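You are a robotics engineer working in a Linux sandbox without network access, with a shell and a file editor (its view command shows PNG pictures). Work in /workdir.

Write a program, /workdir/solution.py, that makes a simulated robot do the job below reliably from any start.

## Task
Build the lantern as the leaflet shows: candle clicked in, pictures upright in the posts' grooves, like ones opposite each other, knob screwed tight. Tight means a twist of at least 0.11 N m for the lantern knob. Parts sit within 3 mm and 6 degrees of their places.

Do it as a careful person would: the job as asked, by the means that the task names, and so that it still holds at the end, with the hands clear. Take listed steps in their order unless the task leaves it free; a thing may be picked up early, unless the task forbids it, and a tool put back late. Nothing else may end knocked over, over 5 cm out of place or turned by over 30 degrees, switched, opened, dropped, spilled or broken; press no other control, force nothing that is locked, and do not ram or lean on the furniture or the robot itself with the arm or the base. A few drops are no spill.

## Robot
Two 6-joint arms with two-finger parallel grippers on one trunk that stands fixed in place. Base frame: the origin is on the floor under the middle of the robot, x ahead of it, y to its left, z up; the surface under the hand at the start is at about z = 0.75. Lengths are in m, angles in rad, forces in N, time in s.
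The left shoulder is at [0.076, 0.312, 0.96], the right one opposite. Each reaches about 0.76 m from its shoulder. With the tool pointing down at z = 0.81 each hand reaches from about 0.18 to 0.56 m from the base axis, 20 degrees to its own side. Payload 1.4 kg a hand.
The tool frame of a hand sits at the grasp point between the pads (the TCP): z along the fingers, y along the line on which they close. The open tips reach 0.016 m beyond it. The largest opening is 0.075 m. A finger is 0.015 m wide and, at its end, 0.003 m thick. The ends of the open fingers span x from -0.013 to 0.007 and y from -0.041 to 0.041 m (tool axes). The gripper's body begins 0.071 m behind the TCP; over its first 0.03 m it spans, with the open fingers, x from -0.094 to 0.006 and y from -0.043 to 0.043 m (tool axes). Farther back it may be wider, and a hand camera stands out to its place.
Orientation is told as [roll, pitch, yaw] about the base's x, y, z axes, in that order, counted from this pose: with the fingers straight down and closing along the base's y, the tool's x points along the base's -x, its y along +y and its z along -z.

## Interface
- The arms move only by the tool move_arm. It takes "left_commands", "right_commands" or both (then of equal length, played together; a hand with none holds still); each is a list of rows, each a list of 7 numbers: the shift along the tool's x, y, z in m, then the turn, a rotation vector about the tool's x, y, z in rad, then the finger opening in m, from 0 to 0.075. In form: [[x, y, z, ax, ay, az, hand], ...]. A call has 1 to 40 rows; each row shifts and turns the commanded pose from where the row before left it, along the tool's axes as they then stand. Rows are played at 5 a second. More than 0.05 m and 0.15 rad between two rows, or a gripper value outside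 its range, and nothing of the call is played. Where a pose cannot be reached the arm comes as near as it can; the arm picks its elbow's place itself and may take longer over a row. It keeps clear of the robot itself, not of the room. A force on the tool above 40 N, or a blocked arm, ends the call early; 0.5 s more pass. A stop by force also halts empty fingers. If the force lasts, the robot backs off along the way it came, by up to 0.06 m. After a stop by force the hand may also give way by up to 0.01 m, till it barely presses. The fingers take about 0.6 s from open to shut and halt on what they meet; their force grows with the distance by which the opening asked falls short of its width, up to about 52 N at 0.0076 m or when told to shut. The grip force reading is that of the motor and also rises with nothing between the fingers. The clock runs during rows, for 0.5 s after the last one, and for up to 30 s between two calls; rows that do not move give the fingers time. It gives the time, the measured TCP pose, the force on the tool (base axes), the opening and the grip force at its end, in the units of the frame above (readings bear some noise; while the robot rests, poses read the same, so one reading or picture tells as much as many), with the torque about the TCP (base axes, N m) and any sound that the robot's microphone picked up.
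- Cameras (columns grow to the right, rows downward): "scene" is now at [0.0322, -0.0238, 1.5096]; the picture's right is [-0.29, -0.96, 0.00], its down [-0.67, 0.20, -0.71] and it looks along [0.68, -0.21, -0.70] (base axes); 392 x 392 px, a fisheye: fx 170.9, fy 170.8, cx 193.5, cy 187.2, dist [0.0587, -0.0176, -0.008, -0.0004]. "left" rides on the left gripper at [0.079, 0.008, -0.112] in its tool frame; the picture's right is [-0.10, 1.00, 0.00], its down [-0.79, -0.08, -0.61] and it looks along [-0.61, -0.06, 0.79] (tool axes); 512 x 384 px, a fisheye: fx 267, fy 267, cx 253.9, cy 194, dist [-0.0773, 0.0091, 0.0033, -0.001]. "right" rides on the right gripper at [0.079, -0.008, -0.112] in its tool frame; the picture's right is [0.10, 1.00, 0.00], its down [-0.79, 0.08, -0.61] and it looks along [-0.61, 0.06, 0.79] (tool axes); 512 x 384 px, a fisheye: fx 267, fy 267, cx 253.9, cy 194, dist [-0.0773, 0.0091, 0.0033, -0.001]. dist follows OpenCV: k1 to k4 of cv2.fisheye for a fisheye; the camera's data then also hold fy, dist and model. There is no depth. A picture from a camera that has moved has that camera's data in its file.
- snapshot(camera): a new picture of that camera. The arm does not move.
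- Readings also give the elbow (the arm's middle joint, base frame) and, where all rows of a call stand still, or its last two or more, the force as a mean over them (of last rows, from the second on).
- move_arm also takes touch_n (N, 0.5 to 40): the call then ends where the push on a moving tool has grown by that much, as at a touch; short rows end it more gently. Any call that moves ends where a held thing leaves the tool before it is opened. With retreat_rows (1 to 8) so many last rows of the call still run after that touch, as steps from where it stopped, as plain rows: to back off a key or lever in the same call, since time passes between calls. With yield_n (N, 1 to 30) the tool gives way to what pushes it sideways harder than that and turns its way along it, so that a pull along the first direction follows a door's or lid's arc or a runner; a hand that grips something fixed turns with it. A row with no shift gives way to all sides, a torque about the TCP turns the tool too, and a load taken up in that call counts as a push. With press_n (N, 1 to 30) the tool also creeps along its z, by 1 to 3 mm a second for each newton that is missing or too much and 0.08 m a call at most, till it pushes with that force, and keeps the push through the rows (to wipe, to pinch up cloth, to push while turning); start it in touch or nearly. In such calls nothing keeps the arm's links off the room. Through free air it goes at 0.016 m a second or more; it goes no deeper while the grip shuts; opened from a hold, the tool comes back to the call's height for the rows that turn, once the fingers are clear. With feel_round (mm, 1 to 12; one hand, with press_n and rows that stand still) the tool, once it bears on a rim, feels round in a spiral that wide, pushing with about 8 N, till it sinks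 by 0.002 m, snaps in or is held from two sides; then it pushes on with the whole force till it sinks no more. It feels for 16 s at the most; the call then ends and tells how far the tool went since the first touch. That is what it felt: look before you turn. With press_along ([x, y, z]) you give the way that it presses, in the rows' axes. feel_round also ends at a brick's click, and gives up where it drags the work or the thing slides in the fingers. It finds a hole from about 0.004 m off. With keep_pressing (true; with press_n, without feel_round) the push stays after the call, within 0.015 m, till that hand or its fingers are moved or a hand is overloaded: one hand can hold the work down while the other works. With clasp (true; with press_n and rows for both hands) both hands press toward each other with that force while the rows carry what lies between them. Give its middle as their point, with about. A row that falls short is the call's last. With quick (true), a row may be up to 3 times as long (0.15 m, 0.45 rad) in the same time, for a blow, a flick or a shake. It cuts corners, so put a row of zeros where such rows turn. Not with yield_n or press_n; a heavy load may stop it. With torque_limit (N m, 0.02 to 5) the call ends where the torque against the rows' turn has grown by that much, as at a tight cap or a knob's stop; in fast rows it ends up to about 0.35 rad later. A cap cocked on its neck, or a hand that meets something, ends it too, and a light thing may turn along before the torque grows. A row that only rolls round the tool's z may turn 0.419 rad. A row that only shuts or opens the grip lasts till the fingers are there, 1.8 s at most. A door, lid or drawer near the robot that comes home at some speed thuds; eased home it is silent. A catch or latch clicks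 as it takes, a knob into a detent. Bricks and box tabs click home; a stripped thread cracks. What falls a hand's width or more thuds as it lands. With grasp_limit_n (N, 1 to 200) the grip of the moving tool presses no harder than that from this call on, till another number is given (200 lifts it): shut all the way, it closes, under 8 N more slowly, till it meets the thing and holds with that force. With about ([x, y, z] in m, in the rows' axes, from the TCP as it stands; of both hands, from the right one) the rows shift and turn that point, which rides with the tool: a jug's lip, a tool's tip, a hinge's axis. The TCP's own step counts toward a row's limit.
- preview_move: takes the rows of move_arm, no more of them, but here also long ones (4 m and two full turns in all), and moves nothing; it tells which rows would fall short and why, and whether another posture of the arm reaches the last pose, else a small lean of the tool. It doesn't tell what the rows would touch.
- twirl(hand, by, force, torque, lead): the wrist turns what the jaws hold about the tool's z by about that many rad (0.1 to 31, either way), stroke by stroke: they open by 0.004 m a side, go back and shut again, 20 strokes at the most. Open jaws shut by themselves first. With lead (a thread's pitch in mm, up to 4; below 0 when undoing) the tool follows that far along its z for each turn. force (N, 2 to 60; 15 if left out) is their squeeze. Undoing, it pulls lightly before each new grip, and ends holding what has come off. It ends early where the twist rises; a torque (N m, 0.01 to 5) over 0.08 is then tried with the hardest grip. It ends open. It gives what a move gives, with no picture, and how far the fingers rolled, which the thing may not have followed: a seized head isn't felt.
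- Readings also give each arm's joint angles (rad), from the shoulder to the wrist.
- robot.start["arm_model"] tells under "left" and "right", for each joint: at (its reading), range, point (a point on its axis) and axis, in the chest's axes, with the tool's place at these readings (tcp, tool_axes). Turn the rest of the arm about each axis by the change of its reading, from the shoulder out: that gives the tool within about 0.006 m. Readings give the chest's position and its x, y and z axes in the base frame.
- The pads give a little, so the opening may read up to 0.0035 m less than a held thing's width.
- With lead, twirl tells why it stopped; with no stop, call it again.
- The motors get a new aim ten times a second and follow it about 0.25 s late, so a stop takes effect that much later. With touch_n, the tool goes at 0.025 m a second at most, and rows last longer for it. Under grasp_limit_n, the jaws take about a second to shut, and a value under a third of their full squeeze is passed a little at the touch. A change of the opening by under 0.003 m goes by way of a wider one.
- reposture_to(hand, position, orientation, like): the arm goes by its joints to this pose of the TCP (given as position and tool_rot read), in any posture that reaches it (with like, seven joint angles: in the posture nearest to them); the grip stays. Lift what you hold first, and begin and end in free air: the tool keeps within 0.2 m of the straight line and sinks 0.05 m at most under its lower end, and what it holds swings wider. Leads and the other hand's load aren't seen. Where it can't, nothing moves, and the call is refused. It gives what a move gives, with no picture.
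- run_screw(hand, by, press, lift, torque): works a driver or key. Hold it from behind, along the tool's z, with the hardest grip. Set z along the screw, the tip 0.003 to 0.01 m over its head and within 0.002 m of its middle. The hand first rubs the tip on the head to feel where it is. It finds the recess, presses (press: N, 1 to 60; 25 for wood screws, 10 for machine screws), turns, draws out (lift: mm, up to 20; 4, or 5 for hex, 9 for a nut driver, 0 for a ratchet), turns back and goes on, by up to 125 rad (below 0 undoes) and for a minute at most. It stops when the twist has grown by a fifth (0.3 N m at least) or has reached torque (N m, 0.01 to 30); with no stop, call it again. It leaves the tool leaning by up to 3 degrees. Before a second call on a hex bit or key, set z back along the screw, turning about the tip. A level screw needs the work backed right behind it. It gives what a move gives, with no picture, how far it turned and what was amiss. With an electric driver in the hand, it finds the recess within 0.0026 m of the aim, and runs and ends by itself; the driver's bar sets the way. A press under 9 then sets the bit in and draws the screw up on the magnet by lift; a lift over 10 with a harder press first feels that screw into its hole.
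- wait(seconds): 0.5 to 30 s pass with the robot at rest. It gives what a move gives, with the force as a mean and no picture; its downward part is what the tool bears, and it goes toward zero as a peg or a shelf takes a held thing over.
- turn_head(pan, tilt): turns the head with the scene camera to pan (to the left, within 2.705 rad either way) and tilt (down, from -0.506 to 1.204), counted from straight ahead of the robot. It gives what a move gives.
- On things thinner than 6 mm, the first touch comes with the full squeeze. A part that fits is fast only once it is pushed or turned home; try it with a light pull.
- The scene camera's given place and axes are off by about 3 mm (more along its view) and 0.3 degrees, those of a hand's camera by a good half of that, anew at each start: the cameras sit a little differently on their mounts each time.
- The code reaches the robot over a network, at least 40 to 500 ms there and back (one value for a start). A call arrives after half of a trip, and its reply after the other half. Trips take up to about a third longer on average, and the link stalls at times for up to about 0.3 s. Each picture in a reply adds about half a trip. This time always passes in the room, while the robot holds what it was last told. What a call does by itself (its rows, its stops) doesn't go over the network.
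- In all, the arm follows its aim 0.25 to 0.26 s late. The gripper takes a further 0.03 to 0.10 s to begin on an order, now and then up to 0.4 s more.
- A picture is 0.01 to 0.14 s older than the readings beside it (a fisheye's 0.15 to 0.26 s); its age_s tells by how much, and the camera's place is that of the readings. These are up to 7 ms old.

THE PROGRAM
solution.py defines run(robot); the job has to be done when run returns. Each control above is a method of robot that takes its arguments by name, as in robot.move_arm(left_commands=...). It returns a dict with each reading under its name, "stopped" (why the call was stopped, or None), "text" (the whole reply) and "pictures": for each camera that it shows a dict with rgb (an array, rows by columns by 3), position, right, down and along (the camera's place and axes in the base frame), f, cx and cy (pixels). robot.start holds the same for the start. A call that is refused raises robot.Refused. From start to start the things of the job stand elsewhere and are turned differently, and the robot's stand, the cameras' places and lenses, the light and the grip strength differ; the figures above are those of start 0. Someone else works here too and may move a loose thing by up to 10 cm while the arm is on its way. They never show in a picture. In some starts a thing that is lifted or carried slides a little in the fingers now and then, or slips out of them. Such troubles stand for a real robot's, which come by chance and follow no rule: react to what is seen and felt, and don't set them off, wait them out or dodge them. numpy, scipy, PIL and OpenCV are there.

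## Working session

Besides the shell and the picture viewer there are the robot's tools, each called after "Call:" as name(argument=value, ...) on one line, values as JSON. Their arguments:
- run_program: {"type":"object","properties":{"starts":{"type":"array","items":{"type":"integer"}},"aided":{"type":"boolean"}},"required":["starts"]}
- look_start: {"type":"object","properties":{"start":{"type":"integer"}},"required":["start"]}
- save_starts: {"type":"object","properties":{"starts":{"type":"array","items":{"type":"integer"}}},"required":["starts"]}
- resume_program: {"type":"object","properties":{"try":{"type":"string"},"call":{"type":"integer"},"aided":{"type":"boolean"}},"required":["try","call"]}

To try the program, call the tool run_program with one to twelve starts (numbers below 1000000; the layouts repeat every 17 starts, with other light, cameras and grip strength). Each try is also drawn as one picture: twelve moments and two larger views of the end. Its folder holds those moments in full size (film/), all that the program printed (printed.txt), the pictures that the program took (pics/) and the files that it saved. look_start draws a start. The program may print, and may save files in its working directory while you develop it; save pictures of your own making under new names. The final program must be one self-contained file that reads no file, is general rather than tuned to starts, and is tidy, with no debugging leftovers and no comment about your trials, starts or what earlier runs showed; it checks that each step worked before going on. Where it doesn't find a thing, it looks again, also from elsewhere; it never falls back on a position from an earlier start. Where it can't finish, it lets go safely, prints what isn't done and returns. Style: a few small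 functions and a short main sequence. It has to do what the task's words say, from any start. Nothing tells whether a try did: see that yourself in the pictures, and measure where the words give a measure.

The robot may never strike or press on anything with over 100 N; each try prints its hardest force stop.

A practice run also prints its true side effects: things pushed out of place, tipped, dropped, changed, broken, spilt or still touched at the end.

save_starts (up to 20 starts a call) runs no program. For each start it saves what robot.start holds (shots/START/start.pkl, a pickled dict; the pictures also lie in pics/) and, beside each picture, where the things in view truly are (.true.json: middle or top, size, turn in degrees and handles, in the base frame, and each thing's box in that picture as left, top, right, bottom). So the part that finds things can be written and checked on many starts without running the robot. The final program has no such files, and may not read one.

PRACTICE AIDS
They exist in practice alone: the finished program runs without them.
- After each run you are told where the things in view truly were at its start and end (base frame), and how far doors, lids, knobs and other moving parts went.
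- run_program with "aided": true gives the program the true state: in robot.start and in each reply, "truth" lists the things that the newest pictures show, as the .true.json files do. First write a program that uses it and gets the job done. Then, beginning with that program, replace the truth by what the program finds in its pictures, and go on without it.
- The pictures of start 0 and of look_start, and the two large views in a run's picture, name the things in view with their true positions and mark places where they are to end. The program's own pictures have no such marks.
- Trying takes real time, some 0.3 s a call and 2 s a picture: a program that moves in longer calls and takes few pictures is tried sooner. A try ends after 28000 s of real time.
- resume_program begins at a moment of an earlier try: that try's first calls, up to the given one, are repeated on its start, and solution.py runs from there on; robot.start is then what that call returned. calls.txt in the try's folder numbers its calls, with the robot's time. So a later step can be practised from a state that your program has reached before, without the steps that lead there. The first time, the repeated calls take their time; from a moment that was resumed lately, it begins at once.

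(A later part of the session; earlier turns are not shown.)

```bash
cd /workdir; cat src/a_geometry.py src/b_shapes.py src/e_arm.py
```

```text
"""Builds the lantern kit with two arms.

Every part has a block model. The models are fitted to the pictures, and one Kalman filter keeps
the poses of the parts together with the errors of the arms and cameras. Grips and paths are
planned on these models, and every step is checked by a new look.
"""
import collections
import contextlib
import copy
import functools
import itertools
import re

import cv2
import numpy as np
from numpy.linalg import inv, norm
from scipy import ndimage
from scipy.spatial import ConvexHull
from scipy.spatial.transform import Rotation

MM, DEG = 1e-3, np.pi / 180
TABLE = 0.75
OPEN = 0.075
SIDE = {'left': 1, 'right': -1}
RNG = np.random.default_rng(0)


class Failed(Exception):
    """A step did not work."""


# ---------------------------------------------------------------- poses

def turn(axis, angle):
    """Rotation about x, y or z (0, 1, 2) as a 4 x 4 pose."""
    T, i, j = np.eye(4), (axis + 1) % 3, (axis + 2) % 3
    T[i, i] = T[j, j] = np.cos(angle)
    T[j, i], T[i, j] = np.sin(angle), -np.sin(angle)
    return T


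def at(x=0.0, y=0.0, z=0.0, yaw=0.0):
    T = turn(2, yaw)
    T[:3, 3] = x, y, z
    return T


def twist(v):
    """The pose with shift v[:3] and rotation vector v[3:]."""
    T = at(*v[:3])
    T[:3, :3] = cv2.Rodrigues(np.array(v[3:], float))[0]
    return T


def untwist(T):
    return np.r_[T[:3, 3], Rotation.from_matrix(T[:3, :3]).as_rotvec()]


def adjoint(T):
    """Carries a small motion from the axes of T to those that T is given in."""
    A = np.kron(np.eye(2), T[:3, :3])
    A[:3, 3:] = np.cross(T[:3, 3], T[:3, :3].T).T
    return A


def put(T, points):
    return np.asarray(points) @ T[:3, :3].T + T[:3, 3]


def unit(v):
    return v / np.maximum(norm(v, axis=-1, keepdims=True), 1e-12)


def heading(T):
    return np.arctan2(T[1, 0], T[0, 0])


def wrap(angle, period=2 * np.pi):
    return (angle + period / 2) % period - period / 2


def spread(*sigmas):
    """Covariance of a pose from its standard errors in mm (x, y, z) and degrees (about x, y, z)."""
    return np.diag((np.array(sigmas) * np.repeat([MM, DEG], 3)) ** 2)


# ---------------------------------------------------------------- kinematics

DOWN = np.diag([-1.0, 1, -1, 1])
JOINT_LOW = np.array([-2.58, -1.535, 0.45, -1.535, 0.035, -2.059])
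JOINT_HIGH = np.array([3.02, 2.059, 3.054, 1.535, 3.106, 2.059])


def forward(side, q):
    """Tool pose at the joint angles q, with a point on each joint's axis and its direction."""
    links = [(2, -side * q[0], (0.06, 0.3 * side, 0.96), -side), (1, q[1], (0.02, 0, 0), 1),
             (1, q[2] - np.pi / 2, (0, 0, 0.264), 1), (1, q[3] - np.pi / 2, (0.245, 0, 0.06), 1),
             (0, side * (q[4] - np.pi / 2), (0, 0, -0.074), side), (2, side * q[5], (0, 0, 0), side)]
    T, points, axes = np.eye(4), [], []
    for axis, angle, offset, sense in links:
        T = T @ at(*offset) @ turn(axis, angle)
        points.append(T[:3, 3])
        axes.append(sense * T[:3, axis])
    return T @ DOWN @ at(0.044, 0, 0.1663), np.array(points), np.array(axes)


def backward(side, T):
    """Joint angles for a tool pose; out of reach, the elbow comes out nearly straight."""
    wrist = put(T, [-0.044, 0, -0.1663]) - [0.06, 0.3 * side, 0.96]
    azimuth = np.arctan2(wrist[1], wrist[0])
    Q = turn(2, -azimuth) @ T
    pitch, out = np.arctan2(Q[0, 2], -Q[2, 2]), np.arcsin(np.clip(Q[1, 2], -1, 1))
    u, v = norm(wrist[:2]) - 0.02 - 0.074 * np.sin(pitch), wrist[2] + 0.074 * np.cos(pitch)
    upper, fore = 0.264, np.hypot(0.245, 0.06)
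    bend = np.arccos(np.clip((u * u + v * v - upper ** 2 - fore ** 2) / (2 * upper * fore), -1, 0.99))
    shoulder = np.arctan2(u, v) - np.arctan2(fore * np.sin(bend), upper + fore * np.cos(bend))
    elbow = bend + np.arctan2(0.06, 0.245)
    roll = heading(turn(0, -out) @ turn(1, pitch) @ Q @ DOWN)
    return np.array([-side * azimuth, shoulder, elbow, np.pi - pitch - shoulder - elbow,
                     np.pi / 2 + side * out, side * roll])


def leeway(q):
    """How far the joints are from their ends, the elbow from being nearly straight."""
    return min((q - JOINT_LOW).min(), (JOINT_HIGH - q).min())


def tool(x, y, z, yaw, tilt):
    """Tool pose whose fingers point down, and forward by tilt in the direction yaw."""
    return at(x, y, z, yaw) @ turn(1, -tilt) @ DOWN


# ---------------------------------------------------------------- models of the things (mm)

# colour against the table's: mean and deviation of log red/green, log blue/green and log green
COLOURS = {'brown': ((0.33, -0.12, -1.05), (0.12, 0.09, 0.45)), 'red': ((0.85, -0.2, -1.15), (0.22, 0.16, 0.4)),
           'green': ((-0.45, -0.2, -0.4), (0.18, 0.1, 0.3)), 'brass': ((0.23, -0.8, -0.6), (0.12, 0.28, 0.45)),
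           'yellow': ((0.23, -0.8, -0.3), (0.1, 0.3, 0.35)), 'white': ((0.01, -0.05, 0.45), (0.05, 0.06, 0.17)),
           'paper': ((0.12, -0.11, -0.15), (0.06, 0.07, 0.3)), 'wood': ((0.17, -0.26, -0.03), (0.06, 0.08, 0.3)),
           'flame': ((0.38, -0.85, -0.5), (0.1, 0.26, 0.45)), 'black': ((0.0, 0.05, -1.7), (0.1, 0.12, 0.5)),
           'wax': ((0.025, -0.07, 0.0), (0.04, 0.06, 0.55))}
SHARP, SOFT, SKIN = range(3)       # kinds of lines: edges that show, lines that don't, lines that show a face's colour
CORNERS = np.array([(1, 1), (-1, 1), (-1, -1), (1, -1)])


def hues(*names):
    return np.array([list(COLOURS).index(name) for name in names])


def box(length, width=None, x=0, y=0):
    return CORNERS * [length / 2, (width or length) / 2] + [x, y]


def disc(diameter, sides=24):
    angles = np.arange(sides) * 2 * np.pi / sides
    return diameter / 2 * np.c_[np.cos(angles), np.sin(angles)]


def block(colour, outline, z0, z1, top=None, shows='lusft'):
    """A prism or frustum; shows tells what can be made out: lower, upper and side edges, faces, top."""
    A, B = (np.c_[o, np.full(len(o), z)] * MM for o, z in ((outline, z0), (outline if top is None else top, z1)))
    A2, B2 = np.roll(A, -1, 0), np.roll(B, -1, 0)
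    faces, up = unit(np.cross(B2 - A, B - A2)), np.tile([0, 0, 1.0], (len(A), 1))
    lines = {'l': (A, A2, faces, -up), 'u': (B, B2, faces, up), 's': (A, B, faces, np.roll(faces, 1, 0)),
             'f': ((A + B) / 2, (A2 + B2) / 2, faces, faces), 't': (0.7 * B + 0.3 * B.mean(0), 0.7 * B2 + 0.3 * B.mean(0), up, up)}
    edges = [(*line, colour, SOFT if key not in shows else SKIN if key in 'ft' else SHARP)
             for key in lines for line in zip(*lines[key])]
    bounds = np.r_[np.eye(3), -np.eye(3)]
    planes = np.r_[ConvexHull(np.r_[A, B]).equations, np.c_[bounds, -(np.r_[A, B] @ bounds.T).max(0)]]
    return edges, np.unique(planes.round(6), axis=0)


def hole(outline, z):
    A = np.c_[outline, np.full(len(outline), z)] * MM
    return [(a, b, (0, 0, 1), (0, 0, 1), 'black', SHARP) for a, b in zip(A, np.roll(A, -1, 0))], None


def stressed(piece, times):
    """The edges that show of a piece, so many times over: short edges must hold their own against long ones."""
    return [edge for edge in piece[0] if edge[-1] == SHARP] * times, None


class Shape:
    """Convex solids, and points along their edges with the edge's direction and its two faces."""

    def __init__(self, *pieces, step=2 * MM):
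        solids = [solid for _, solid in pieces if solid is not None]
        self.planes, self.firsts = np.concatenate(solids), np.cumsum([0] + [len(s) for s in solids[:-1]])
        start, end, face1, face2, colour, kind = map(np.array, zip(*(e for edges, _ in pieces for e in edges)))
        counts = np.maximum(1, np.round(norm(end - start, axis=1) / step - 0.6)).astype(int)
        i = np.repeat(np.arange(len(counts)), counts)
        share = np.concatenate([np.arange(1, n + 1) / (n + 1) for n in counts])
        self.points = start[i] + share[:, None] * (end - start)[i]
        self.along, self.face1, self.face2 = unit(end - start)[i], face1[i], face2[i]
        self.colour, self.kind = hues(*colour)[i], kind[i]
        bend = (self.face1 * self.face2).sum(1)
        self.crease = (bend < 0.8) | (bend > 0.99999)
        self.middle = (self.points.min(0) + self.points.max(0)) / 2
        self.radius = norm(self.points - self.middle, axis=1).max()

    def skin(self, close):
        """The points whose colour tells the thing. The candle is a white spot from afar, a flame on wax from close by."""
        return (self.kind == SKIN) & ~np.isin(self.colour, hues('white') if close else hues('flame', 'wax'))

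    def grown(self, margin):
        shape = copy.copy(self)
        shape.planes, shape.radius = self.planes - [0, 0, 0, margin], self.radius + margin
        return shape

    def distance(self, points):
        """Roughly how far each point lies outside (below 0: inside)."""
        return np.maximum.reduceat(self.planes[:, :3] @ points.T + self.planes[:, 3:], self.firsts).min(0)

    def hides(self, eye, points, margin):
        """Which lines of sight enter one of the solids, grown by the margin."""
        rate = self.planes[:, :3] @ (points - eye).T + 1e-12
        cut = (margin - self.planes @ np.r_[eye, 1])[:, None] / rate
        leaves = np.minimum.reduceat(np.where(rate > 0, cut, 1), self.firsts)
        enters = np.maximum.reduceat(np.where(rate < 0, cut, 0), self.firsts)
        return ((np.minimum(leaves, 1) > enters) & (enters > 0)).any(0)


def roof(width, eave, collar, z0, z1):
    return Shape(block('green', box(width), 0, eave, shows='lu'), block('green', box(width), eave, 0.6 * z0, box(collar), 'f'),
                 block('red', box(collar), z0, z1), hole(box(14.6), z1))


def post_shape(section):
    return Shape(block('red', section, 11.3, 112, shows='lusf'), block('red', box(6.8), 0, 11.3, shows='s'),
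                 block('red', box(6.8), 112, 121.3, shows='s'), block('red', box(6.8), 121.3, 123, box(5.5), 'u'),
                 stressed(block('red', section, 11.3, 112, shows='l'), 7), stressed(block('red', section, 11.3, 112, shows='u'), 2))


@functools.lru_cache(None)
def hand_shape(opening):
    """Fingers, body, wrist and camera in the tool's axes, at an opening in mm."""
    levels = [(-69, 8, -94, 22), (-55, 10, -75, 21), (-30, 7.5, -36, 13.6), (-5, 5, -21.4, 8), (15.5, 6.5, -5.5, 3)]
    pieces = [block('black', box(100, 86, -44), -101, -71), block('black', box(75, 75, -44), -200, -101),
              block('black', box(46, 50, 90), -155, -118)]
    for sign in (1, -1):
        rings = [(box(near - far, thick, (near + far) / 2, sign * (opening + thick) / 2), z) for z, near, far, thick in levels]
        pieces += [block('black', a, z0, z1, b) for (a, z0), (b, z1) in zip(rings, rings[1:])]
    return Shape(*pieces, step=5 * MM)


PITCH = 46.1
POST_SECTION = np.array([(8, 8), (2, 8), (2, 4), (-2, 4), (-2, 8), (-8, 8), (-8, -8), (8, -8), (8, -2), (4, -2), (4, 2), (8, 2)])
SHAPES = {
    'base': Shape(block('brown', box(132), 0, 8), block('brown', box(120), 8, 21), block('brass', disc(41), 21, 30, shows='lus'),
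                  hole(disc(36.8), 30), *(hole(box(7.6) + PITCH * c, 21) for c in CORNERS)),
    'candle': Shape(block('wax', disc(34), 0, 33), block('white', disc(34), 32, 33, shows='t'),
                    block('flame', disc(5, 12), 35, 40, disc(8.6, 12), 's'),
                    block('flame', disc(8.6, 12), 40, 47, disc(6, 12), 'sf'), block('flame', disc(6, 12), 47, 55, disc(1, 12), 's')),
    'post': post_shape(POST_SECTION),
    'plain post': post_shape(box(16)),
    'blossom panel': Shape(block('paper', box(83, 3), 0, 100, shows='lusf')),
    'fish panel': Shape(block('yellow', box(83, 3), 0, 100, shows='lusf')),
    'top frame': Shape(block('brown', box(116), 0, 11), block('brown', box(13.6), 11, 75, shows='lusf'),
                       block('brass', disc(4.5, 12), 75, 89, shows='lus'),
                       *(hole(box(size) + pitch * c, 11) for size, pitch in ((7.6, PITCH), (25, 21.6)) for c in CORNERS)),
    'large roof': roof(146, 2, 34, 22, 36),
    'small roof': roof(94, 1, 26, 18, 30),
    'knob': Shape(block('brass', disc(20), 0, 16, shows='lsf'), block('brass', disc(27.4), 16, 27),
                  block('brass', disc(26), 27, 32, disc(10), 'sf'), block('brass', disc(10), 32, 38, disc(4), 'sf')),
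    'rack': Shape(block('wood', box(280, 230), 0, 4, shows='ut'), block('wood', box(205, 39, -22, -85), 4, 20, shows='lus'),
                  *(block('wood', box(14, 68, 52 * i - 102, 40), 4, 20, shows='') for i in range(4)), step=5 * MM),
    'leaflet': Shape(block('white', box(120, 410, 260, -275), 0, 250, box(10, 410, 300, -275)), step=20 * MM),
    'robot': Shape(block('black', box(400, 1000, -45), 700, 890), block('black', box(100, 100, -60), 890, 1400),
                   block('black', box(900, 2000, 580), 700, 750),
                   *(block('black', disc(130, 8) + [60, y], 890, 1020) for y in (300, -300)), step=50 * MM),
}
# the match at which a thing counts as seen, in the order in which things are fitted to a picture
SEEN = {'base': 0.6, 'large roof': 0.7, 'top frame': 0.6, 'small roof': 0.7, 'rack': 0.45, 'post': 0.5,
        'fish panel': 0.45, 'blossom panel': 0.4, 'knob': 0.55, 'candle': 0.38}
ROUND = ('candle', 'knob')
LEAN = {'base': 0.1, 'rack': 0.1, 'candle': 5, 'knob': 3}      # by how many degrees a thing may stand askew, if not by 1
UPRIGHT = np.eye(4)
LYING = {'candle': at(-0.0165, 0, 0.017) @ turn(1, np.pi / 2), 'knob': at(-0.02, 0, 0.01) @ turn(1, 81 * DEG),
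         'post': at(-0.0615, 0, 0.008) @ turn(1, np.pi / 2)}


# ---------------------------------------------------------------- the arms

BAND = np.array([6, 17, 12, 12, 11, 11]) * 1e-3      # friction holds a joint this far from its aim (rad)
STIFFNESS = np.array([80, 80, 80, 10, 10, 10.0])     # N m per rad
SLACK = spread(0.7, 0.7, 0.7, 0.25, 0.25, 0.25)
BACK = at(z=-45 * MM)                # where the tool waits before a grip and after it


class Arm(Node):
    """An arm's true tool pose: its readings, with joint offsets, sag and a shift that the filter learns."""
    size = 21

    def __init__(self, world, robot, name):
        super().__init__(world, name)
        self.robot, self.side, self.q = robot, SIDE[name], np.zeros(6)
        self.set(None, np.eye(4), SLACK)
        self.errors[6:12] = 0, 0.001, 0.001, 0.012, 0.012, 0
        sigmas = np.r_[np.array([0.7, 1, 1.5, 2.5, 2.5, 2.5]) * DEG, 0, 0.002, 0.003, 0.006, 0.006, 0.003, 0.01, 0.004, 0.005]
        world.cov[self.slot[6:], self.slot[6:]] = sigmas ** 2
        self.camera = Node(world, name + ' camera')
        mount = at(0.079, 0.0077 * self.side, -0.1122, (90 + 5.6 * self.side) * DEG) @ turn(0, -37.73 * DEG)
        self.camera.set(self, mount, spread(1.2, 1.2, 1.2, 0.2, 0.2, 0.2))
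        picture = robot.start['pictures'][name]
        self.camera.grey = table_colour(picture)
        self.read(robot.start)
        self.camera_to_tool = inv(picture_pose(picture)) @ forward(self.side, self.q)[0]
        self.aim, self.grip = self.q, OPEN
        self.centre, self.way = np.zeros(6), np.zeros(6)

    def bearing(self, point):
        return np.arctan2(point[1] - 0.3 * self.side, point[0] - 0.06)

    def load(self, q):
        """The torque of the arm's own weight on each joint."""
        T, points, axes = forward(self.side, q)
        centres = np.array([points[1:3].mean(0), points[2:4].mean(0), points[3], points[4], put(T, [-0.03, 0, -0.1])])
        weights = np.outer([1.2, 1.0, 0.4, 0.4, 0.8], [0, 0, -9.8])
        return np.array([np.cross(centres - points[j], weights)[np.clip(j - 1, 0, 4):].sum(0) @ axes[j] for j in range(6)])

    def truly(self, q, load):
        T, points, axes = forward(self.side, q + self.errors[:6] + self.errors[6:12] * load)
        return at(*self.errors[12:]) @ T @ self.local, np.c_[np.cross(points, axes), axes].T

    @property
    def pose(self):
        return self.truly(self.q, self.weight)[0]

    def rates(self):
        J, screws = super().rates(), self.truly(self.q, self.weight)[1]
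        J[:, self.slot[6:]] = np.c_[screws, screws * self.weight, np.eye(6)[:, :3]]
        return J

    def joints_for(self, T):
        """The joint readings at which the tool truly has the pose T."""
        q = backward(self.side, at(*-self.errors[12:]) @ T @ inv(self.local))
        return q - self.errors[:6] - self.errors[6:12] * self.load(q)

    def note(self, reading):
        """Takes a new tool pose from the readings. The play in the joints changes as they move."""
        q = backward(self.side, reading)
        kept, slot = np.exp(-np.abs(q - self.q).max() / 0.1), self.slot[:6]
        self.world.cov[slot] *= kept
        self.world.cov[:, slot] *= kept
        self.loosen((1 - kept ** 2) * SLACK)
        self.local, self.q, self.weight = twist(kept * untwist(self.local)), q, self.load(q)

    def read(self, reply):
        T = at(*reply[self.name + '_position'])
        T[:3, :3] = Rotation.from_euler('xyz', reply[self.name + '_tool_rot']).as_matrix()
        self.note(T @ DOWN)
        self.opening, self.torque = reply[self.name + '_opening'], reply[self.name + '_torque'][2]
        self.shape = hand_shape(round(self.opening / MM))
        self.world.sounds += re.findall('snap|pop', reply.get('text', '').partition('heard')[2])

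    def sync(self):
        """Gives the arm its aim anew, since the rows' small errors add up."""
        T = forward(self.side, self.aim)[0] @ DOWN
        with contextlib.suppress(self.robot.Refused):
            self.read(self.robot.reposture_to(hand=self.name, position=T[:3, 3].tolist(), like=np.insert(self.aim, 2, 0).tolist(),
                                              orientation=Rotation.from_matrix(T[:3, :3]).as_euler('xyz').tolist()))

    def rows(self, aims):
        """Rows of move_arm that take the arm's aim through these joint angles."""
        rows, last = [], self.aim
        for aim in aims:
            step = untwist(inv(forward(self.side, last)[0]) @ forward(self.side, aim)[0])
            count = int(max(norm(step[:3]) / 0.04, norm(step[3:]) / 0.12)) + 1
            poses = [forward(self.side, q)[0] for q in np.linspace(last, aim, count + 1)]
            rows += [[*untwist(inv(a) @ b).tolist(), self.grip] for a, b in zip(poses, poses[1:])]
            last = aim
        return rows

    def play(self, aims, rest=1, **options):
        """Takes the aim through these joint angles. A stop is a failure; if it is for the other arm, that is given more room."""
        rows = self.rows(aims) + [[0] * 6 + [self.grip]] * rest
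        for first in range(0, len(rows), 40):
            reply = self.robot.move_arm(**{self.name + '_commands': rows[first:first + 40]}, **options)
            self.read(reply)
            if reply['stopped'] or 'out of reach' in reply['text']:
                self.world.elbow_room += 20 * MM * ('other arm' in reply['text'])
                self.aim = self.q
                self.sync()
                raise Failed(f"the {self.name} arm was stopped: {reply['stopped'] or 'out of reach'}")
        self.aim = aims[-1] if len(aims) else self.aim

    def learn(self, miss):
        self.centre = np.clip(self.centre + 0.4 * miss, -0.02, 0.02)

    def give(self, q, point, force):
        """How far the joints give way when the point that rides with the tool pushes with this force."""
        T, points, axes = forward(self.side, q)
        return np.cross(axes, put(T, point) - points) @ force / STIFFNESS

    def move(self, path, free=True, push=0.0):
        """Takes the joints through these readings, aiming past each by the friction of its joint, and pushing down (N)."""
        q, aim, aims, moved = self.q, self.aim, [], np.zeros(6, bool)
        for target in path:
            moves = np.abs(target - q) > 2e-3
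            self.way, q, moved = np.where(moves, np.sign(target - q), self.way), np.where(moves, target, q), moved | moves
            aims.append(np.where(moved, target + self.centre + self.way * BAND + self.give(target, np.zeros(3), [0, 0, -push]), aim))
        far = np.abs(q - self.q) > 0.04
        self.play(aims)
        if free:
            self.learn(far * (path[-1] - self.q))

    def line(self, *poses, step=8 * MM, free=True, push=0.0):
        """Moves the tool straight through these true poses."""
        path = []
        for start, T in zip((self.pose, *poses), poses):
            shift = untwist(inv(start) @ T)
            count = int(max(norm(shift[:3]), 0.2 * norm(shift[3:])) / step) + 1
            path += [self.joints_for(start @ twist(shift * k / count)) for k in range(1, count + 1)]
        self.move(path, free, push)

    def settle(self, T, point, tolerance=1 * MM, tries=4):
        """Brings the point that rides with the tool to where the pose T has it. The joints stick over
        small moves, so each try backs off a little and comes in again from above."""
        for _ in range(tries):
            miss = put(self.pose, point) - put(T, point)
            if norm(miss * [1, 1, 0.5]) < tolerance and norm(untwist(inv(T) @ self.pose)[3:]) < tolerance / 0.07:
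                return
            q = self.joints_for(T)
            descent = q - self.joints_for(at(z=5 * MM) @ T)
            self.way = np.where(descent < -1e-3, -1, 1)
            run_up, aim = self.way * np.maximum(np.abs(descent), 0.6 * BAND), q + self.centre + self.way * BAND
            back = aim - run_up - 2 * self.way * BAND
            self.play([back, back, aim - run_up, aim - run_up / 2, aim])
            self.learn(q - self.q)

    def press(self, point, *stages, rows=5):
        """Each stage is a pose and a force: the arm aims as far beyond the pose as makes the point
        that rides with the tool push with that force. Whether that did its work is for the caller to see."""
        aims = [self.aim]
        for T, force in stages:
            q = self.joints_for(T)
            give = self.give(q, point, force)
            aims += list(np.linspace(aims[-1], q + self.centre + give + np.clip(give, -BAND, BAND), rows + 1)[1:])
        with contextlib.suppress(Failed):
            self.play(aims[1:])

    def relax(self):
        """Aims at where the arm stands, so that it pushes on nothing."""
        self.play([self.q + self.centre])

    def withdraw(self):
        """Draws the hand back along its fingers, as far as the joints let it."""
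        poses = [self.pose @ twist(untwist(BACK) * k / 6) for k in range(1, 7)]
        self.line(self.pose, *itertools.takewhile(lambda T: leeway(self.joints_for(T)) > 0.04, poses))

    def fingers(self, opening, limit=200):
        self.grip = float(opening)
        self.play([], rest=3, grasp_limit_n=limit)
```

```bash
cd /workdir; cat src/f_bench.py; cat dev/hooks.py
```

```text
# ---------------------------------------------------------------- finding things and getting about

PINCH = at(-2 * MM, 0, 7 * MM)       # the middle of the pads, in the tool's axes
ELBOW_ROOM = 35 * MM                 # the robot keeps its hands this much farther apart than their shapes ask


def in_fingers(part, *sigmas):
    """Covariance of a held part's pose from its standard errors about the pads, in the tool's axes."""
    A = adjoint(inv(part.local) @ PINCH)
    return A @ spread(*sigmas) @ A.T


def strain(q):
    """How awkward a posture is."""
    return np.inf if leeway(q) < 0.03 else 0.15 / (leeway(q) + 0.05) + 0.15 / (q[2] - 0.3) ** 2 + 0.3 * (q[4] - np.pi / 2) ** 2 + 0.05 * q[5] ** 2


def missing(views, things):
    """Do the views show none of the things, though one of them should have shown?"""
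    seen = [view.seen.get(thing) for view in views for thing in things]
    return False in seen and not any(seen)


class Bench(World):
    """The table with the kit on it, the robot at it, and what is known of both."""

    def __init__(self, robot):
        super().__init__()
        self.robot, self.body, self.head, self.leaflet = robot, Node(self, 'robot'), Node(self, 'scene'), Node(self, 'leaflet')
        self.body.known, self.elbow_room = True, ELBOW_ROOM
        self.arms = [Arm(self, robot, name) for name in SIDE]
        self.rack, self.base, self.candle, self.frame, self.large, self.small, self.knob = (
            Node(self, name) for name in ('rack', 'base', 'candle', 'top frame', 'large roof', 'small roof', 'knob'))
        self.posts = [Node(self, 'post') for _ in range(4)]
        self.panels = [Node(self, kind + ' panel') for kind in ('blossom', 'fish', 'fish', 'blossom')]

    def other(self, arm):
        return self.arms[arm is self.arms[0]]

    def snapshot(self, camera):
        name = camera.name.split()[0]
        picture = self.robot.snapshot(camera=name)['pictures'][name]
        if camera is self.head:
            camera.local, camera.grey = picture_pose(picture), table_colour(picture)
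        else:
            camera.parent.note(picture_pose(picture) @ camera.parent.camera_to_tool)
        return View(picture, camera)

    def look(self, arm):
        """Fits the things near the arm's camera to a new picture; view.seen tells which were where they should be."""
        view = self.snapshot(arm.camera)
        near = [t for t in self.things() if t.name in SEEN and norm((t.pose - arm.camera.pose)[:3, 3]) < 0.45]
        view.seen = {}
        for thing in sorted(near, key=lambda t: list(SEEN).index(t.name)):
            if thing.parent is self.rack and not self.rack.sighted:
                continue
            thing.loosen(spread(0.05, 0.05, 0.05, 0.03, 0.03, 0.03))
            if thing.parent in self.arms and not (thing.parent is arm and thing in self.panels):     # that one shows edge on
                self.follow(view, thing, in_fingers(thing, 6, 0.2, 6, 0.3, 12, 0.3))
            score = self.fit(view, [thing], SEEN[thing.name]) if thing.sighted else self.fit(view, thing.family(), SEEN[thing.name], 0.4)
            if score is not None:
                view.seen[thing] = score >= SEEN[thing.name]
                thing.sighted |= view.seen[thing]
        arm.sighted |= any(view.seen.values())
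        return view

    def expect(self, arm, things):
        """Makes sure that one of the things is where it should be; a second look allows for the arm being off."""
        if missing([self.look(arm)], things):
            arm.loosen(spread(5, 5, 5, 1, 1, 1))
            if missing([self.look(arm)], things):
                raise Failed(f'the {things[0].name} is not where it was')

    def candidates(self, view, part, rests=(UPRIGHT,)):
        """The ways in which the view may show the part on the table, the best first: match, foot and rest."""
        before, found = (part.parent, part.local, part.rest, part.known, self.cov.copy()), []
        for rest in rests:
            wide = max(6, np.ptp(put(rest, part.shape.points)[:, 0]) / MM / 10)
            yaws = np.arange(0, 360, 30 if part is self.rack else 20) if part is self.rack or rest is not UPRIGHT else (
                [0] if part.name in ROUND else np.arange(0, 90, 22.5))
            middle = put(rest, part.shape.points[part.shape.skin(view.camera.parent)][-1]) * (part is self.candle)
            for spot, yaw in itertools.product(self.spots(view, part, rest, 4 if part.name in ROUND else 2), yaws):
                part.stand(at(*spot, 0, yaw * DEG) @ at(*-middle), rest, spread(wide, wide, 2, *[LEAN.get(part.name, 1)] * 2, 9))
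                score, pose = self.fit(view, part.family(), share=0.4), self.trial[self.nodes.index(part)][0]
                found += [(score, pose @ inv(rest), rest)] if score else []
        part.parent, part.local, part.rest, part.known, self.cov = before
        found.sort(key=lambda f: -f[0])
        return [f for i, f in enumerate(found) if all(norm((f[1] - g[1])[:2, 3]) > 0.03 for g in found[:i])]

    def obstacles(self, arm, without=()):
        """What the hand must keep clear of; by more, as long as it has not seen how true its readings are."""
        return [(t.shape.grown(self.elbow_room if t in self.arms else 0 if arm.sighted or t is self.body else 25 * MM), t.pose)
                for t in self.things() if t not in arm.family() and t not in without]

    def bodies(self, arm, T):
        """The hand and what it holds, with the tool at the pose T."""
        held = [(t.shape, T @ inv(arm.pose) @ t.pose) for t in arm.family()[1:] if t.shape]
        return [(hand_shape(round(max(arm.grip, arm.opening) / MM)), T)] + held

    def route(self, arm, T):
        """Joint angles along a clear way to the pose T, if one is found: ways grow from both ends, by chance, till two can be joined."""
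        start, goal, obstacles = arm.q, arm.joints_for(T), self.obstacles(arm)
        if leeway(goal) < 0:
            raise Failed(f'the {arm.name} arm does not reach far enough')

        def room(q):
            return gap(self.bodies(arm, arm.truly(q, arm.weight)[0]), obstacles, 16 * MM)

        def leg(a, b):
            return np.linspace(a, b, int(np.abs((b - a) * [1, 1, 1, 0.7, 0.6, 0.4]).max() / 0.025) + 2)[1:]

        def clear(a, b):
            return all(room(q) > min(15 * MM, *(g - 1.5 * MM + 0.03 * norm(q - end) for end, g in ends)) for q in RNG.permutation(leg(a, b)))

        ends, ways = [(start, room(start)), (goal, room(goal))], ([[start]], [[goal]])
        for attempt in range(600):
            mine, theirs = ways[attempt % 2], ways[1 - attempt % 2]
            way = mine[int(len(mine) * RNG.random() ** 2)]
            if attempt:
                shift = RNG.normal([0, 0, 0.05], min(0.005 * attempt, 0.06))
                way = way + [arm.joints_for(at(*shift) @ arm.truly(way[-1], arm.weight)[0])]
                if leeway(way[-1]) < 0 or not clear(way[-2], way[-1]):
                    continue
                mine.append(way)
            for other in (theirs[0], theirs[-1]):
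                if clear(way[-1], other[-1]):
                    stops = (way + other[::-1])[::-1 if attempt % 2 else 1]
                    return np.concatenate([[a, *leg(a, b)[::-2][::-1]] for a, b in zip(stops, stops[1:])])[1:]

    def travel(self, arm, T, insist=True):
        """Takes the tool to the pose T; where it must, the other arm makes room."""
        path = self.route(arm, T)
        if path is None and insist:
            self.park(self.other(arm))
            path = self.route(arm, T)
        if path is None:
            raise Failed(f'the {arm.name} arm finds no clear way')
        arm.move(path)
        arm.sync()

    def park(self, arm):
        arm.grip = arm.grip if len(arm.family()) > 2 else OPEN
        T = tool(0.2, 0.56 * arm.side, 1.0, 1.0 * arm.side, 0.3)
        if norm((arm.pose - T)[:3, 3]) > 0.03:
            self.travel(arm, T, insist=False)

    def viewpoints(self, arm, point, tilt, swing, avoid):
        """Clear tool poses from which the camera sees the point: near it, and about at this tilt and swing."""
        options, obstacles = [], self.obstacles(arm) + list(avoid)
        blinds = [t for t in self.things() if t not in arm.family() and t.shape.distance(put(inv(t.pose), [point]))[0] > 15 * MM]
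        for t, s in itertools.product(np.arange(-10, 51, 10) * DEG, np.arange(-90, 91, 15) * DEG):
            turned = tool(0, 0, 0, arm.bearing(point) + s, t)
            for distance, (u, v) in itertools.product(np.arange(0.19, 0.4, 0.03), ((0, -0.3), (0, -0.6), (0.55, -0.3), (-0.55, -0.3))):
                T = at(*point - put(turned @ arm.camera.local, distance * unit(np.array([u, v, 1])))) @ turned
                options.append((strain(backward(arm.side, T)) + 20 * distance + 3 * (u * u + (v + 0.3) ** 2)
                                + 3 * (t - tilt) ** 2 + 3 * (s - swing) ** 2, T))
        for cost, T in sorted(options, key=lambda o: o[0]):
            if (cost < np.inf and T[2, 3] > TABLE + 0.1 and all(gap([(hand_shape(75), T)], [o]) >= 0.02 for o in obstacles[::-1])
                    and leeway(arm.joints_for(T)) > 0.03 and not hidden(T @ arm.camera.local, point[None], blinds)[0]):
                yield T

    def face(self, arm, point, tilt=10 * DEG, swing=0.0, avoid=()):
        """Points the arm's camera at the point and looks."""
        arm.grip = OPEN
        for T in itertools.islice(self.viewpoints(arm, np.array(point), tilt, swing, avoid), 0, 12, 3):
            try:
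                self.travel(arm, T, insist=False)
                return self.look(arm)
            except Failed as trouble:
                print(trouble)
        raise Failed(f'the {arm.name} camera finds no place to look from')

    def guesses(self, part, rests):
        """Where to look for a part: where it was, where the head camera may show it, then all over the table."""
        if part.known:
            yield put(part.pose, part.shape.middle)
        for arm in self.arms:
            self.park(arm)
        for _, foot, _ in self.candidates(self.snapshot(self.head), part, rests)[:3]:
            yield put(foot, [0, 0, 0.02])
        yield from np.array([(self.edge + x, y, TABLE + 0.02) for x in (0.3, 0.1) for y in np.arange(0.5, -0.6, -0.2)])

    def look_at(self, place, swing=0.0):
        """Looks at this place with the nearer free hand."""
        arm = min(self.arms, key=lambda a: (len(a.family()) > 2, -a.side * place[1]))
        if norm(self.other(arm).pose[:2, 3] - place[:2]) < 0.25:
            self.park(self.other(arm))
        return self.face(arm, place, swing=swing * arm.side)

    def spot(self, view, part, rests=(UPRIGHT,), near=None):
        """Takes the part to be where it matches the view best, if it matches anywhere (or near this place)."""
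        before, part.sighted = heading(part.pose), False
        for score, foot, rest in self.candidates(view, part, rests):
            if score >= SEEN[part.name] and (near is None or norm(foot[:2, 3] - near[:2]) < 0.18):
                if part is self.base:
                    foot = foot @ turn(2, before - heading(foot) - wrap(before - heading(foot), np.pi / 2))
                part.stand(foot, rest, spread(6, 6, 2 if rest is UPRIGHT else 4, *[LEAN.get(part.name, 1)] * 2, 4))
                return True

    def locate(self, part, rests=(UPRIGHT,)):
        """Makes sure with a hand camera where the part is: a new find counts once a second view bears it out."""
        for place in self.guesses(part, rests):
            with contextlib.suppress(Failed):
                for swing in (0, -0.6, 0.3):
                    view = self.look_at(place, swing)
                    if view.seen.get(part):
                        return
                    if not self.spot(view, part, rests, place):
                        break
                    place = put(part.pose, part.shape.middle)
        raise Failed(f'the {part.name} is not to be seen')

    def shade(self, view, part, points):
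        """The logarithm of the colour at those of the part's points that show, else nan."""
        points = put(part.pose, points * MM)
        uv = project(view.picture, put(inv(view.camera.pose), points))
        shows = usable(view.picture, uv) & ~hidden(view.camera.pose, points, self.things())
        return np.where(shows[:, None], lookup(view.log, uv), np.nan)

    def grooves(self, view, post):
        """For each face of the post: how much the view speaks for a dark groove down its middle."""
        for k in range(4):
            face = turn(2, k * np.pi / 2)
            lines = [put(face, [(8.3, y, z) for z in range(25, 105, 2)]) for y in (-5, 0, 5)]
            one, middle, two = (self.shade(view, post, line)[:, 0] for line in lines)
            sight = unit(put(inv(post.pose @ face), view.camera.pose[:3, 3])[:2])
            yield np.nansum((np.minimum(one, two) - middle).clip(-0.1, 0.3) - 0.1) * (sight[0] > 0.6)

    def read_rack(self):
        """Looks which way the posts' grooves face, from as many sides as that takes, and which picture each panel bears."""
        arm, dark, blue, points = self.arms[0], 0, [], [put(self.rack.pose, [x, -0.06, 0.07]) for x in (-0.1, 0.03, -0.02)]
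        face = np.array([(x, y, z) for x in range(-30, 31, 6) for y in (-1.8, 1.8) for z in range(30, 95, 6)])
        for k, direction in enumerate((-20, -30, -65, 0, -90, -20, -140, 20, -60, -120)):
            view = self.face(arm, points[k], swing=direction * DEG - arm.bearing(points[k]))
            dark += np.array([np.fromiter(self.grooves(view, post), float) * bool(view.seen.get(post)) for post in self.posts])
            blue.append([self.shade(view, panel, face) @ [0, -1, 1] for panel in self.panels])
            turns = dark + np.roll(dark, -1, axis=1)
            lead = np.diff(np.sort(turns))[:, -1]
            if k >= 2:
                if lead.min() > 7:
                    break
                points.append(put(self.posts[lead.argmin()].pose, [0, 0, 0.065]))
        for post, best in zip(self.posts, turns.argmax(1)):
            post.shape = SHAPES['post']
            post.set(self.rack, at(*post.local[:3, 3], best * np.pi / 2), spread(1, 1, 0.5, 0.7, 0.7, 0.4))
        for rank, i in enumerate(np.argsort(np.nanmedian(blue, axis=(0, 2)))):
            self.panels[i].name = 'fish panel' if rank < 2 else 'blossom panel'
            self.panels[i].shape = SHAPES[self.panels[i].name]

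    def overview(self):
        """Finds the larger things in the head camera's picture, and the near edge of the table."""
        view = self.snapshot(self.head)
        grid = table_grid()[:60, 100:160]
        light = lookup(view.log[..., 1], project(view.picture, put(inv(self.head.pose), grid)))
        self.edge = grid[np.argmax(np.median(np.diff(light, axis=0), axis=1)), 0, 0]
        for i, (post, panel) in enumerate(zip(self.posts, self.panels)):
            post.shape = SHAPES['plain post']
            post.set(self.rack, at(0.052 * i - 0.100, -0.085, 0.008), spread(0.7, 0.7, 0.5, 0.7, 0.7, 0.4))
            panel.set(self.rack, at(0.052 * i - 0.102, 0.04, 0.006, np.pi / 2), spread(1.5, 0.7, 0.5, 2, 0.3, 1))
        for part in (self.rack, self.base, self.frame, self.large, self.small, self.knob, self.candle):
            self.spot(view, part)
            self.leaflet.local, self.leaflet.known = at(*self.rack.pose[:2, 3], TABLE), self.rack.known

    def survey(self):
        """Finds all parts: from the head first, then from close by."""
        for arm in self.arms:
            arm.sync()
            self.park(arm)
        self.robot.turn_head(pan=-0.15, tilt=1.0)
        self.overview()
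        self.locate(self.base)
        self.face(self.arms[int(self.base.pose[1, 3] >= 0)], self.base.pose[:3, 3])
        self.locate(self.rack)
        self.read_rack()
        for part in (self.frame, self.large, self.small, self.knob, self.candle):
            if not part.sighted:
                self.locate(part)
# ---- dev hooks
CK=None
import zlib,base64,pickle,time,traceback,os,builtins,re
np.set_printoptions(precision=2,suppress=True,linewidth=200)
class Spy:
    def __init__(s,robot): s.r=robot;s.n=0;s.truth={};s.t=0;s.last=None;s.log=[];s.limit=1e9
    def __getattr__(s,k):
        f=getattr(s.r,k)
        if k in('start','Refused'): return f
        def call(**a):
            if s.t>s.limit: raise RuntimeError('slow')
            s.n+=1;r=f(**a);s.t=r.get('t',s.t);s.last=s.last if k=='snapshot' else r
            if r.get('truth') is not None and k=='snapshot': s.truth=r['truth']
            for m in re.findall(r'(?:sound|heard|microphone)[^\n]*',r['text']): say('   SOUND',m)
            if r.get('stopped') or 'out of reach' in r['text']: say('   STOP',k,r.get('stopped'),tail(r))
            return r
        return call
def hook(cls,name,before=None,after=None):
    f=getattr(cls,name)
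    def g(s,*a,**k):
        if before: before(s,*a,**k)
        r=f(s,*a,**k)
        if after: after(s,r,*a,**k)
        return r
    setattr(cls,name,g)
TQ=[0];SPY=None;B=None;SC=[];NL=[0]
LOGF=open('log.txt','a',buffering=1)
def say(*a): builtins.print(f'[{SPY.n} {SPY.t:.0f}s]',*a,file=LOGF)
def print(*a,**k): say('PRINT',*a);builtins.print(f'[{SPY.n}]',' '.join(map(str,a))[:70])
def tail(r): return re.sub(r'^(t:|left_|right_|left joints|right joints|chest|head)[^\n]*\n?','',r['text'],flags=re.M).replace('\n',' ')
def rel(part,seat): return untwist(inv(seat.pose)@part.pose)*np.repeat([1/MM,1/DEG],3)
hook(Bench,'fit',after=lambda s,r,view,nodes,needed=np.inf,share=0: SC.append((nodes[0],r)) if r is not None and needed<9 else 0)
def looked(s,view,arm):
    NL[0]+=1
    say(f'look {NL[0]} {arm.name}',' '.join(f"{n.name[:3]}{r:.2f}{'' if r>=SEEN[n.name] else '!'}" for n,r in SC));SC.clear()
    os.makedirs('ov',exist_ok=True);cv2.imwrite(f'ov/{NL[0]:03d}.jpg',overlay(s,view,[t for t in s.things() if t.name in SEEN]),[1,92])
def state(b):
    d=[]
    for n in b.nodes:
        e={k:v for k,v in n.__dict__.items() if k not in('world','robot','shape','parent','camera')};e['parent']=n.parent and b.nodes.index(n.parent);d.append(e)
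    return dict(nodes=d,cov=b.cov.copy(),edge=b.edge,posts=[b.nodes.index(p) for p in b.posts],n=SPY.n,nl=NL[0],sounds=list(b.sounds))
def restore(b,st):
    for n,e in zip(b.nodes,st['nodes']):
        n.__dict__.update(e);n.parent=None if e['parent'] is None else b.nodes[e['parent']]
        n.rest=next(r for r in [UPRIGHT,*LYING.values()] if np.allclose(r,e.get('rest',UPRIGHT)));n.shape=hand_shape(round(n.opening/MM)) if n.name in SIDE else SHAPES.get(n.name)
    b.cov,b.edge,b.posts=st['cov'].copy(),st['edge'],[b.nodes[i] for i in st['posts']];NL[0]=st['nl'];b.sounds=st.get('sounds',[])
def snapped(s,view,camera):
    os.makedirs('st',exist_ok=True)
    if camera is not s.head: pickle.dump((state(s),camera.parent.name,view.picture,SPY.truth),open(f'st/{NL[0]+1:03d}.pkl','wb'))
hook(Bench,'snapshot',after=snapped)
hook(Bench,'look',after=looked)
hook(Bench,'locate',before=lambda s,p,*a:say('locate',p.name,p.known))
hook(Bench,'spot',after=lambda s,r,v,p,*a:say('spot',p.name,r,p.known and p.pose[:3,3].round(3).tolist(),p.rest is UPRIGHT))
hook(Bench,'read_rack',after=lambda s,r:say('rack',NL[0],[round(heading(p.pose)/DEG) for p in s.posts],[p.name[:4] for p in s.panels]))
def took(s,r,part,seat): a=part.parent;say('took',part.name,a.name,a.opening,'tilt',round(np.arccos(-a.pose[2,2])/DEG));CUR[:]=[part,seat];G0[0]=part.local
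G0=[0];CUR=[]
def held(s,r,part,**k):
    d=untwist(inv(PINCH)@part.local@inv(G0[0])@PINCH)*np.repeat([1/MM,1/DEG],3) if CUR and CUR[0] is part else np.zeros(6)
    if np.abs(d).max()>3: say('SLID',part.name,d);G0[0]=part.local
hook(Carrier,'check_hold',after=held)
hook(Carrier,'take',before=lambda s,p,seat:(CUR.clear(),say('TAKE',p.name,p.pose[:3,3].round(3).tolist())),after=took)
hook(Builder,'align',after=lambda s,r,part,target,*a:say('aligned',untwist(inv(target()@part.local)@part.pose)*np.repeat([1/MM,1/DEG],3)))
hook(Builder,'watch',after=lambda s,r,part,seat,*a:say('watch',round(norm((s.other(part.parent).camera.pose-seat.pose@at(z=KINDS[part.name].entry*MM))[:3,3]),3)))
hook(Arm,'press',after=lambda s,r,*a,**k:CUR and say('  pressed',len(a)-1,rel(*CUR),SPY.last.get(s.name+'_wrist_force')))
for _n in('tap','drag','latch'): hook(Builder,_n,after=lambda s,r,part,seat,k:say('  START',part.name,k,bool(r),rel(part,seat),tr() if part is s.knob else ''))
hook(Builder,'push_home',after=lambda s,r,part,seat,k:say('  HOME',bool(r),rel(part,seat)))
hook(Builder,'observe',after=lambda s,r,part:CUR and len(CUR[1].posts)==2 and say('  mouths',*[put(inv(part.pose)@p.pose,[0,0,0.106])/MM for p in CUR[1].posts]))
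hook(Builder,'insert',after=lambda s,r,part,seat:say('INSERTED',part.name,rel(part,seat)))
def tr(): return [(*t['centre'],t['yaw'],t['tilt']) for n in('lantern knob','top frame') for t in SPY.truth if t['name']==n]
hook(Screwer,'let_go',before=lambda s,arm,seat,h:say('stroke',arm.name,arm.torque,'h',round(h,1),'yaw',round(heading(s.frame.pose)/DEG),round(heading(arm.pose@DOWN)/DEG),tr() or ''))
hook(Screwer,'start_thread',after=lambda s,r,k,seat:say('THREAD',rel(k,seat),tr()))
hook(Lantern,'attempt',before=lambda s,p,*a:setattr(SPY,'limit',SPY.t+(LIMIT+500*(p is s.knob))))
LIMIT=400
NP=[0]
hook(Arm,'play',after=lambda s,r,*a,**k:SPY.log.append((SPY.n,s.name,s.aim,s.q,s.centre,s.way,SPY.last.get(s.name+'_wrist_force'))))
def dev_run(robot,steps):
    global SPY,B
    SPY=Spy(robot);t=time.time()
    try:
        if CK: SPY.start=dict(robot.wait(seconds=0.5),pictures={h:robot.snapshot(camera=h)['pictures'][h] for h in SIDE})
        B=Lantern(SPY)
        if CK: st=pickle.loads(zlib.decompress(base64.b85decode(CK)));restore(B,st);SPY.n=st['n']+3
        for step in steps: say('STEP',step);pickle.dump(state(B),open(f'ck_{step}.pkl','wb'));getattr(B,step)()
        pickle.dump(state(B),open('ck_end.pkl','wb'))
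    except Exception: say(traceback.format_exc());builtins.print(traceback.format_exc().split(chr(10))[-2][:150])
    pickle.dump(SPY.log,open('log.pkl','wb'));print('end, real',round(time.time()-t),'cpu',round(time.process_time()))
def done(s):
    s.look(s.arms[1]);say('DONE',[(t['name'][-6:],t['centre'],t['yaw'],t['tilt']) for t in SPY.truth if t['centre'][2]>0.79 and t['centre'][1]>-0.45])
Lantern.done=done
```

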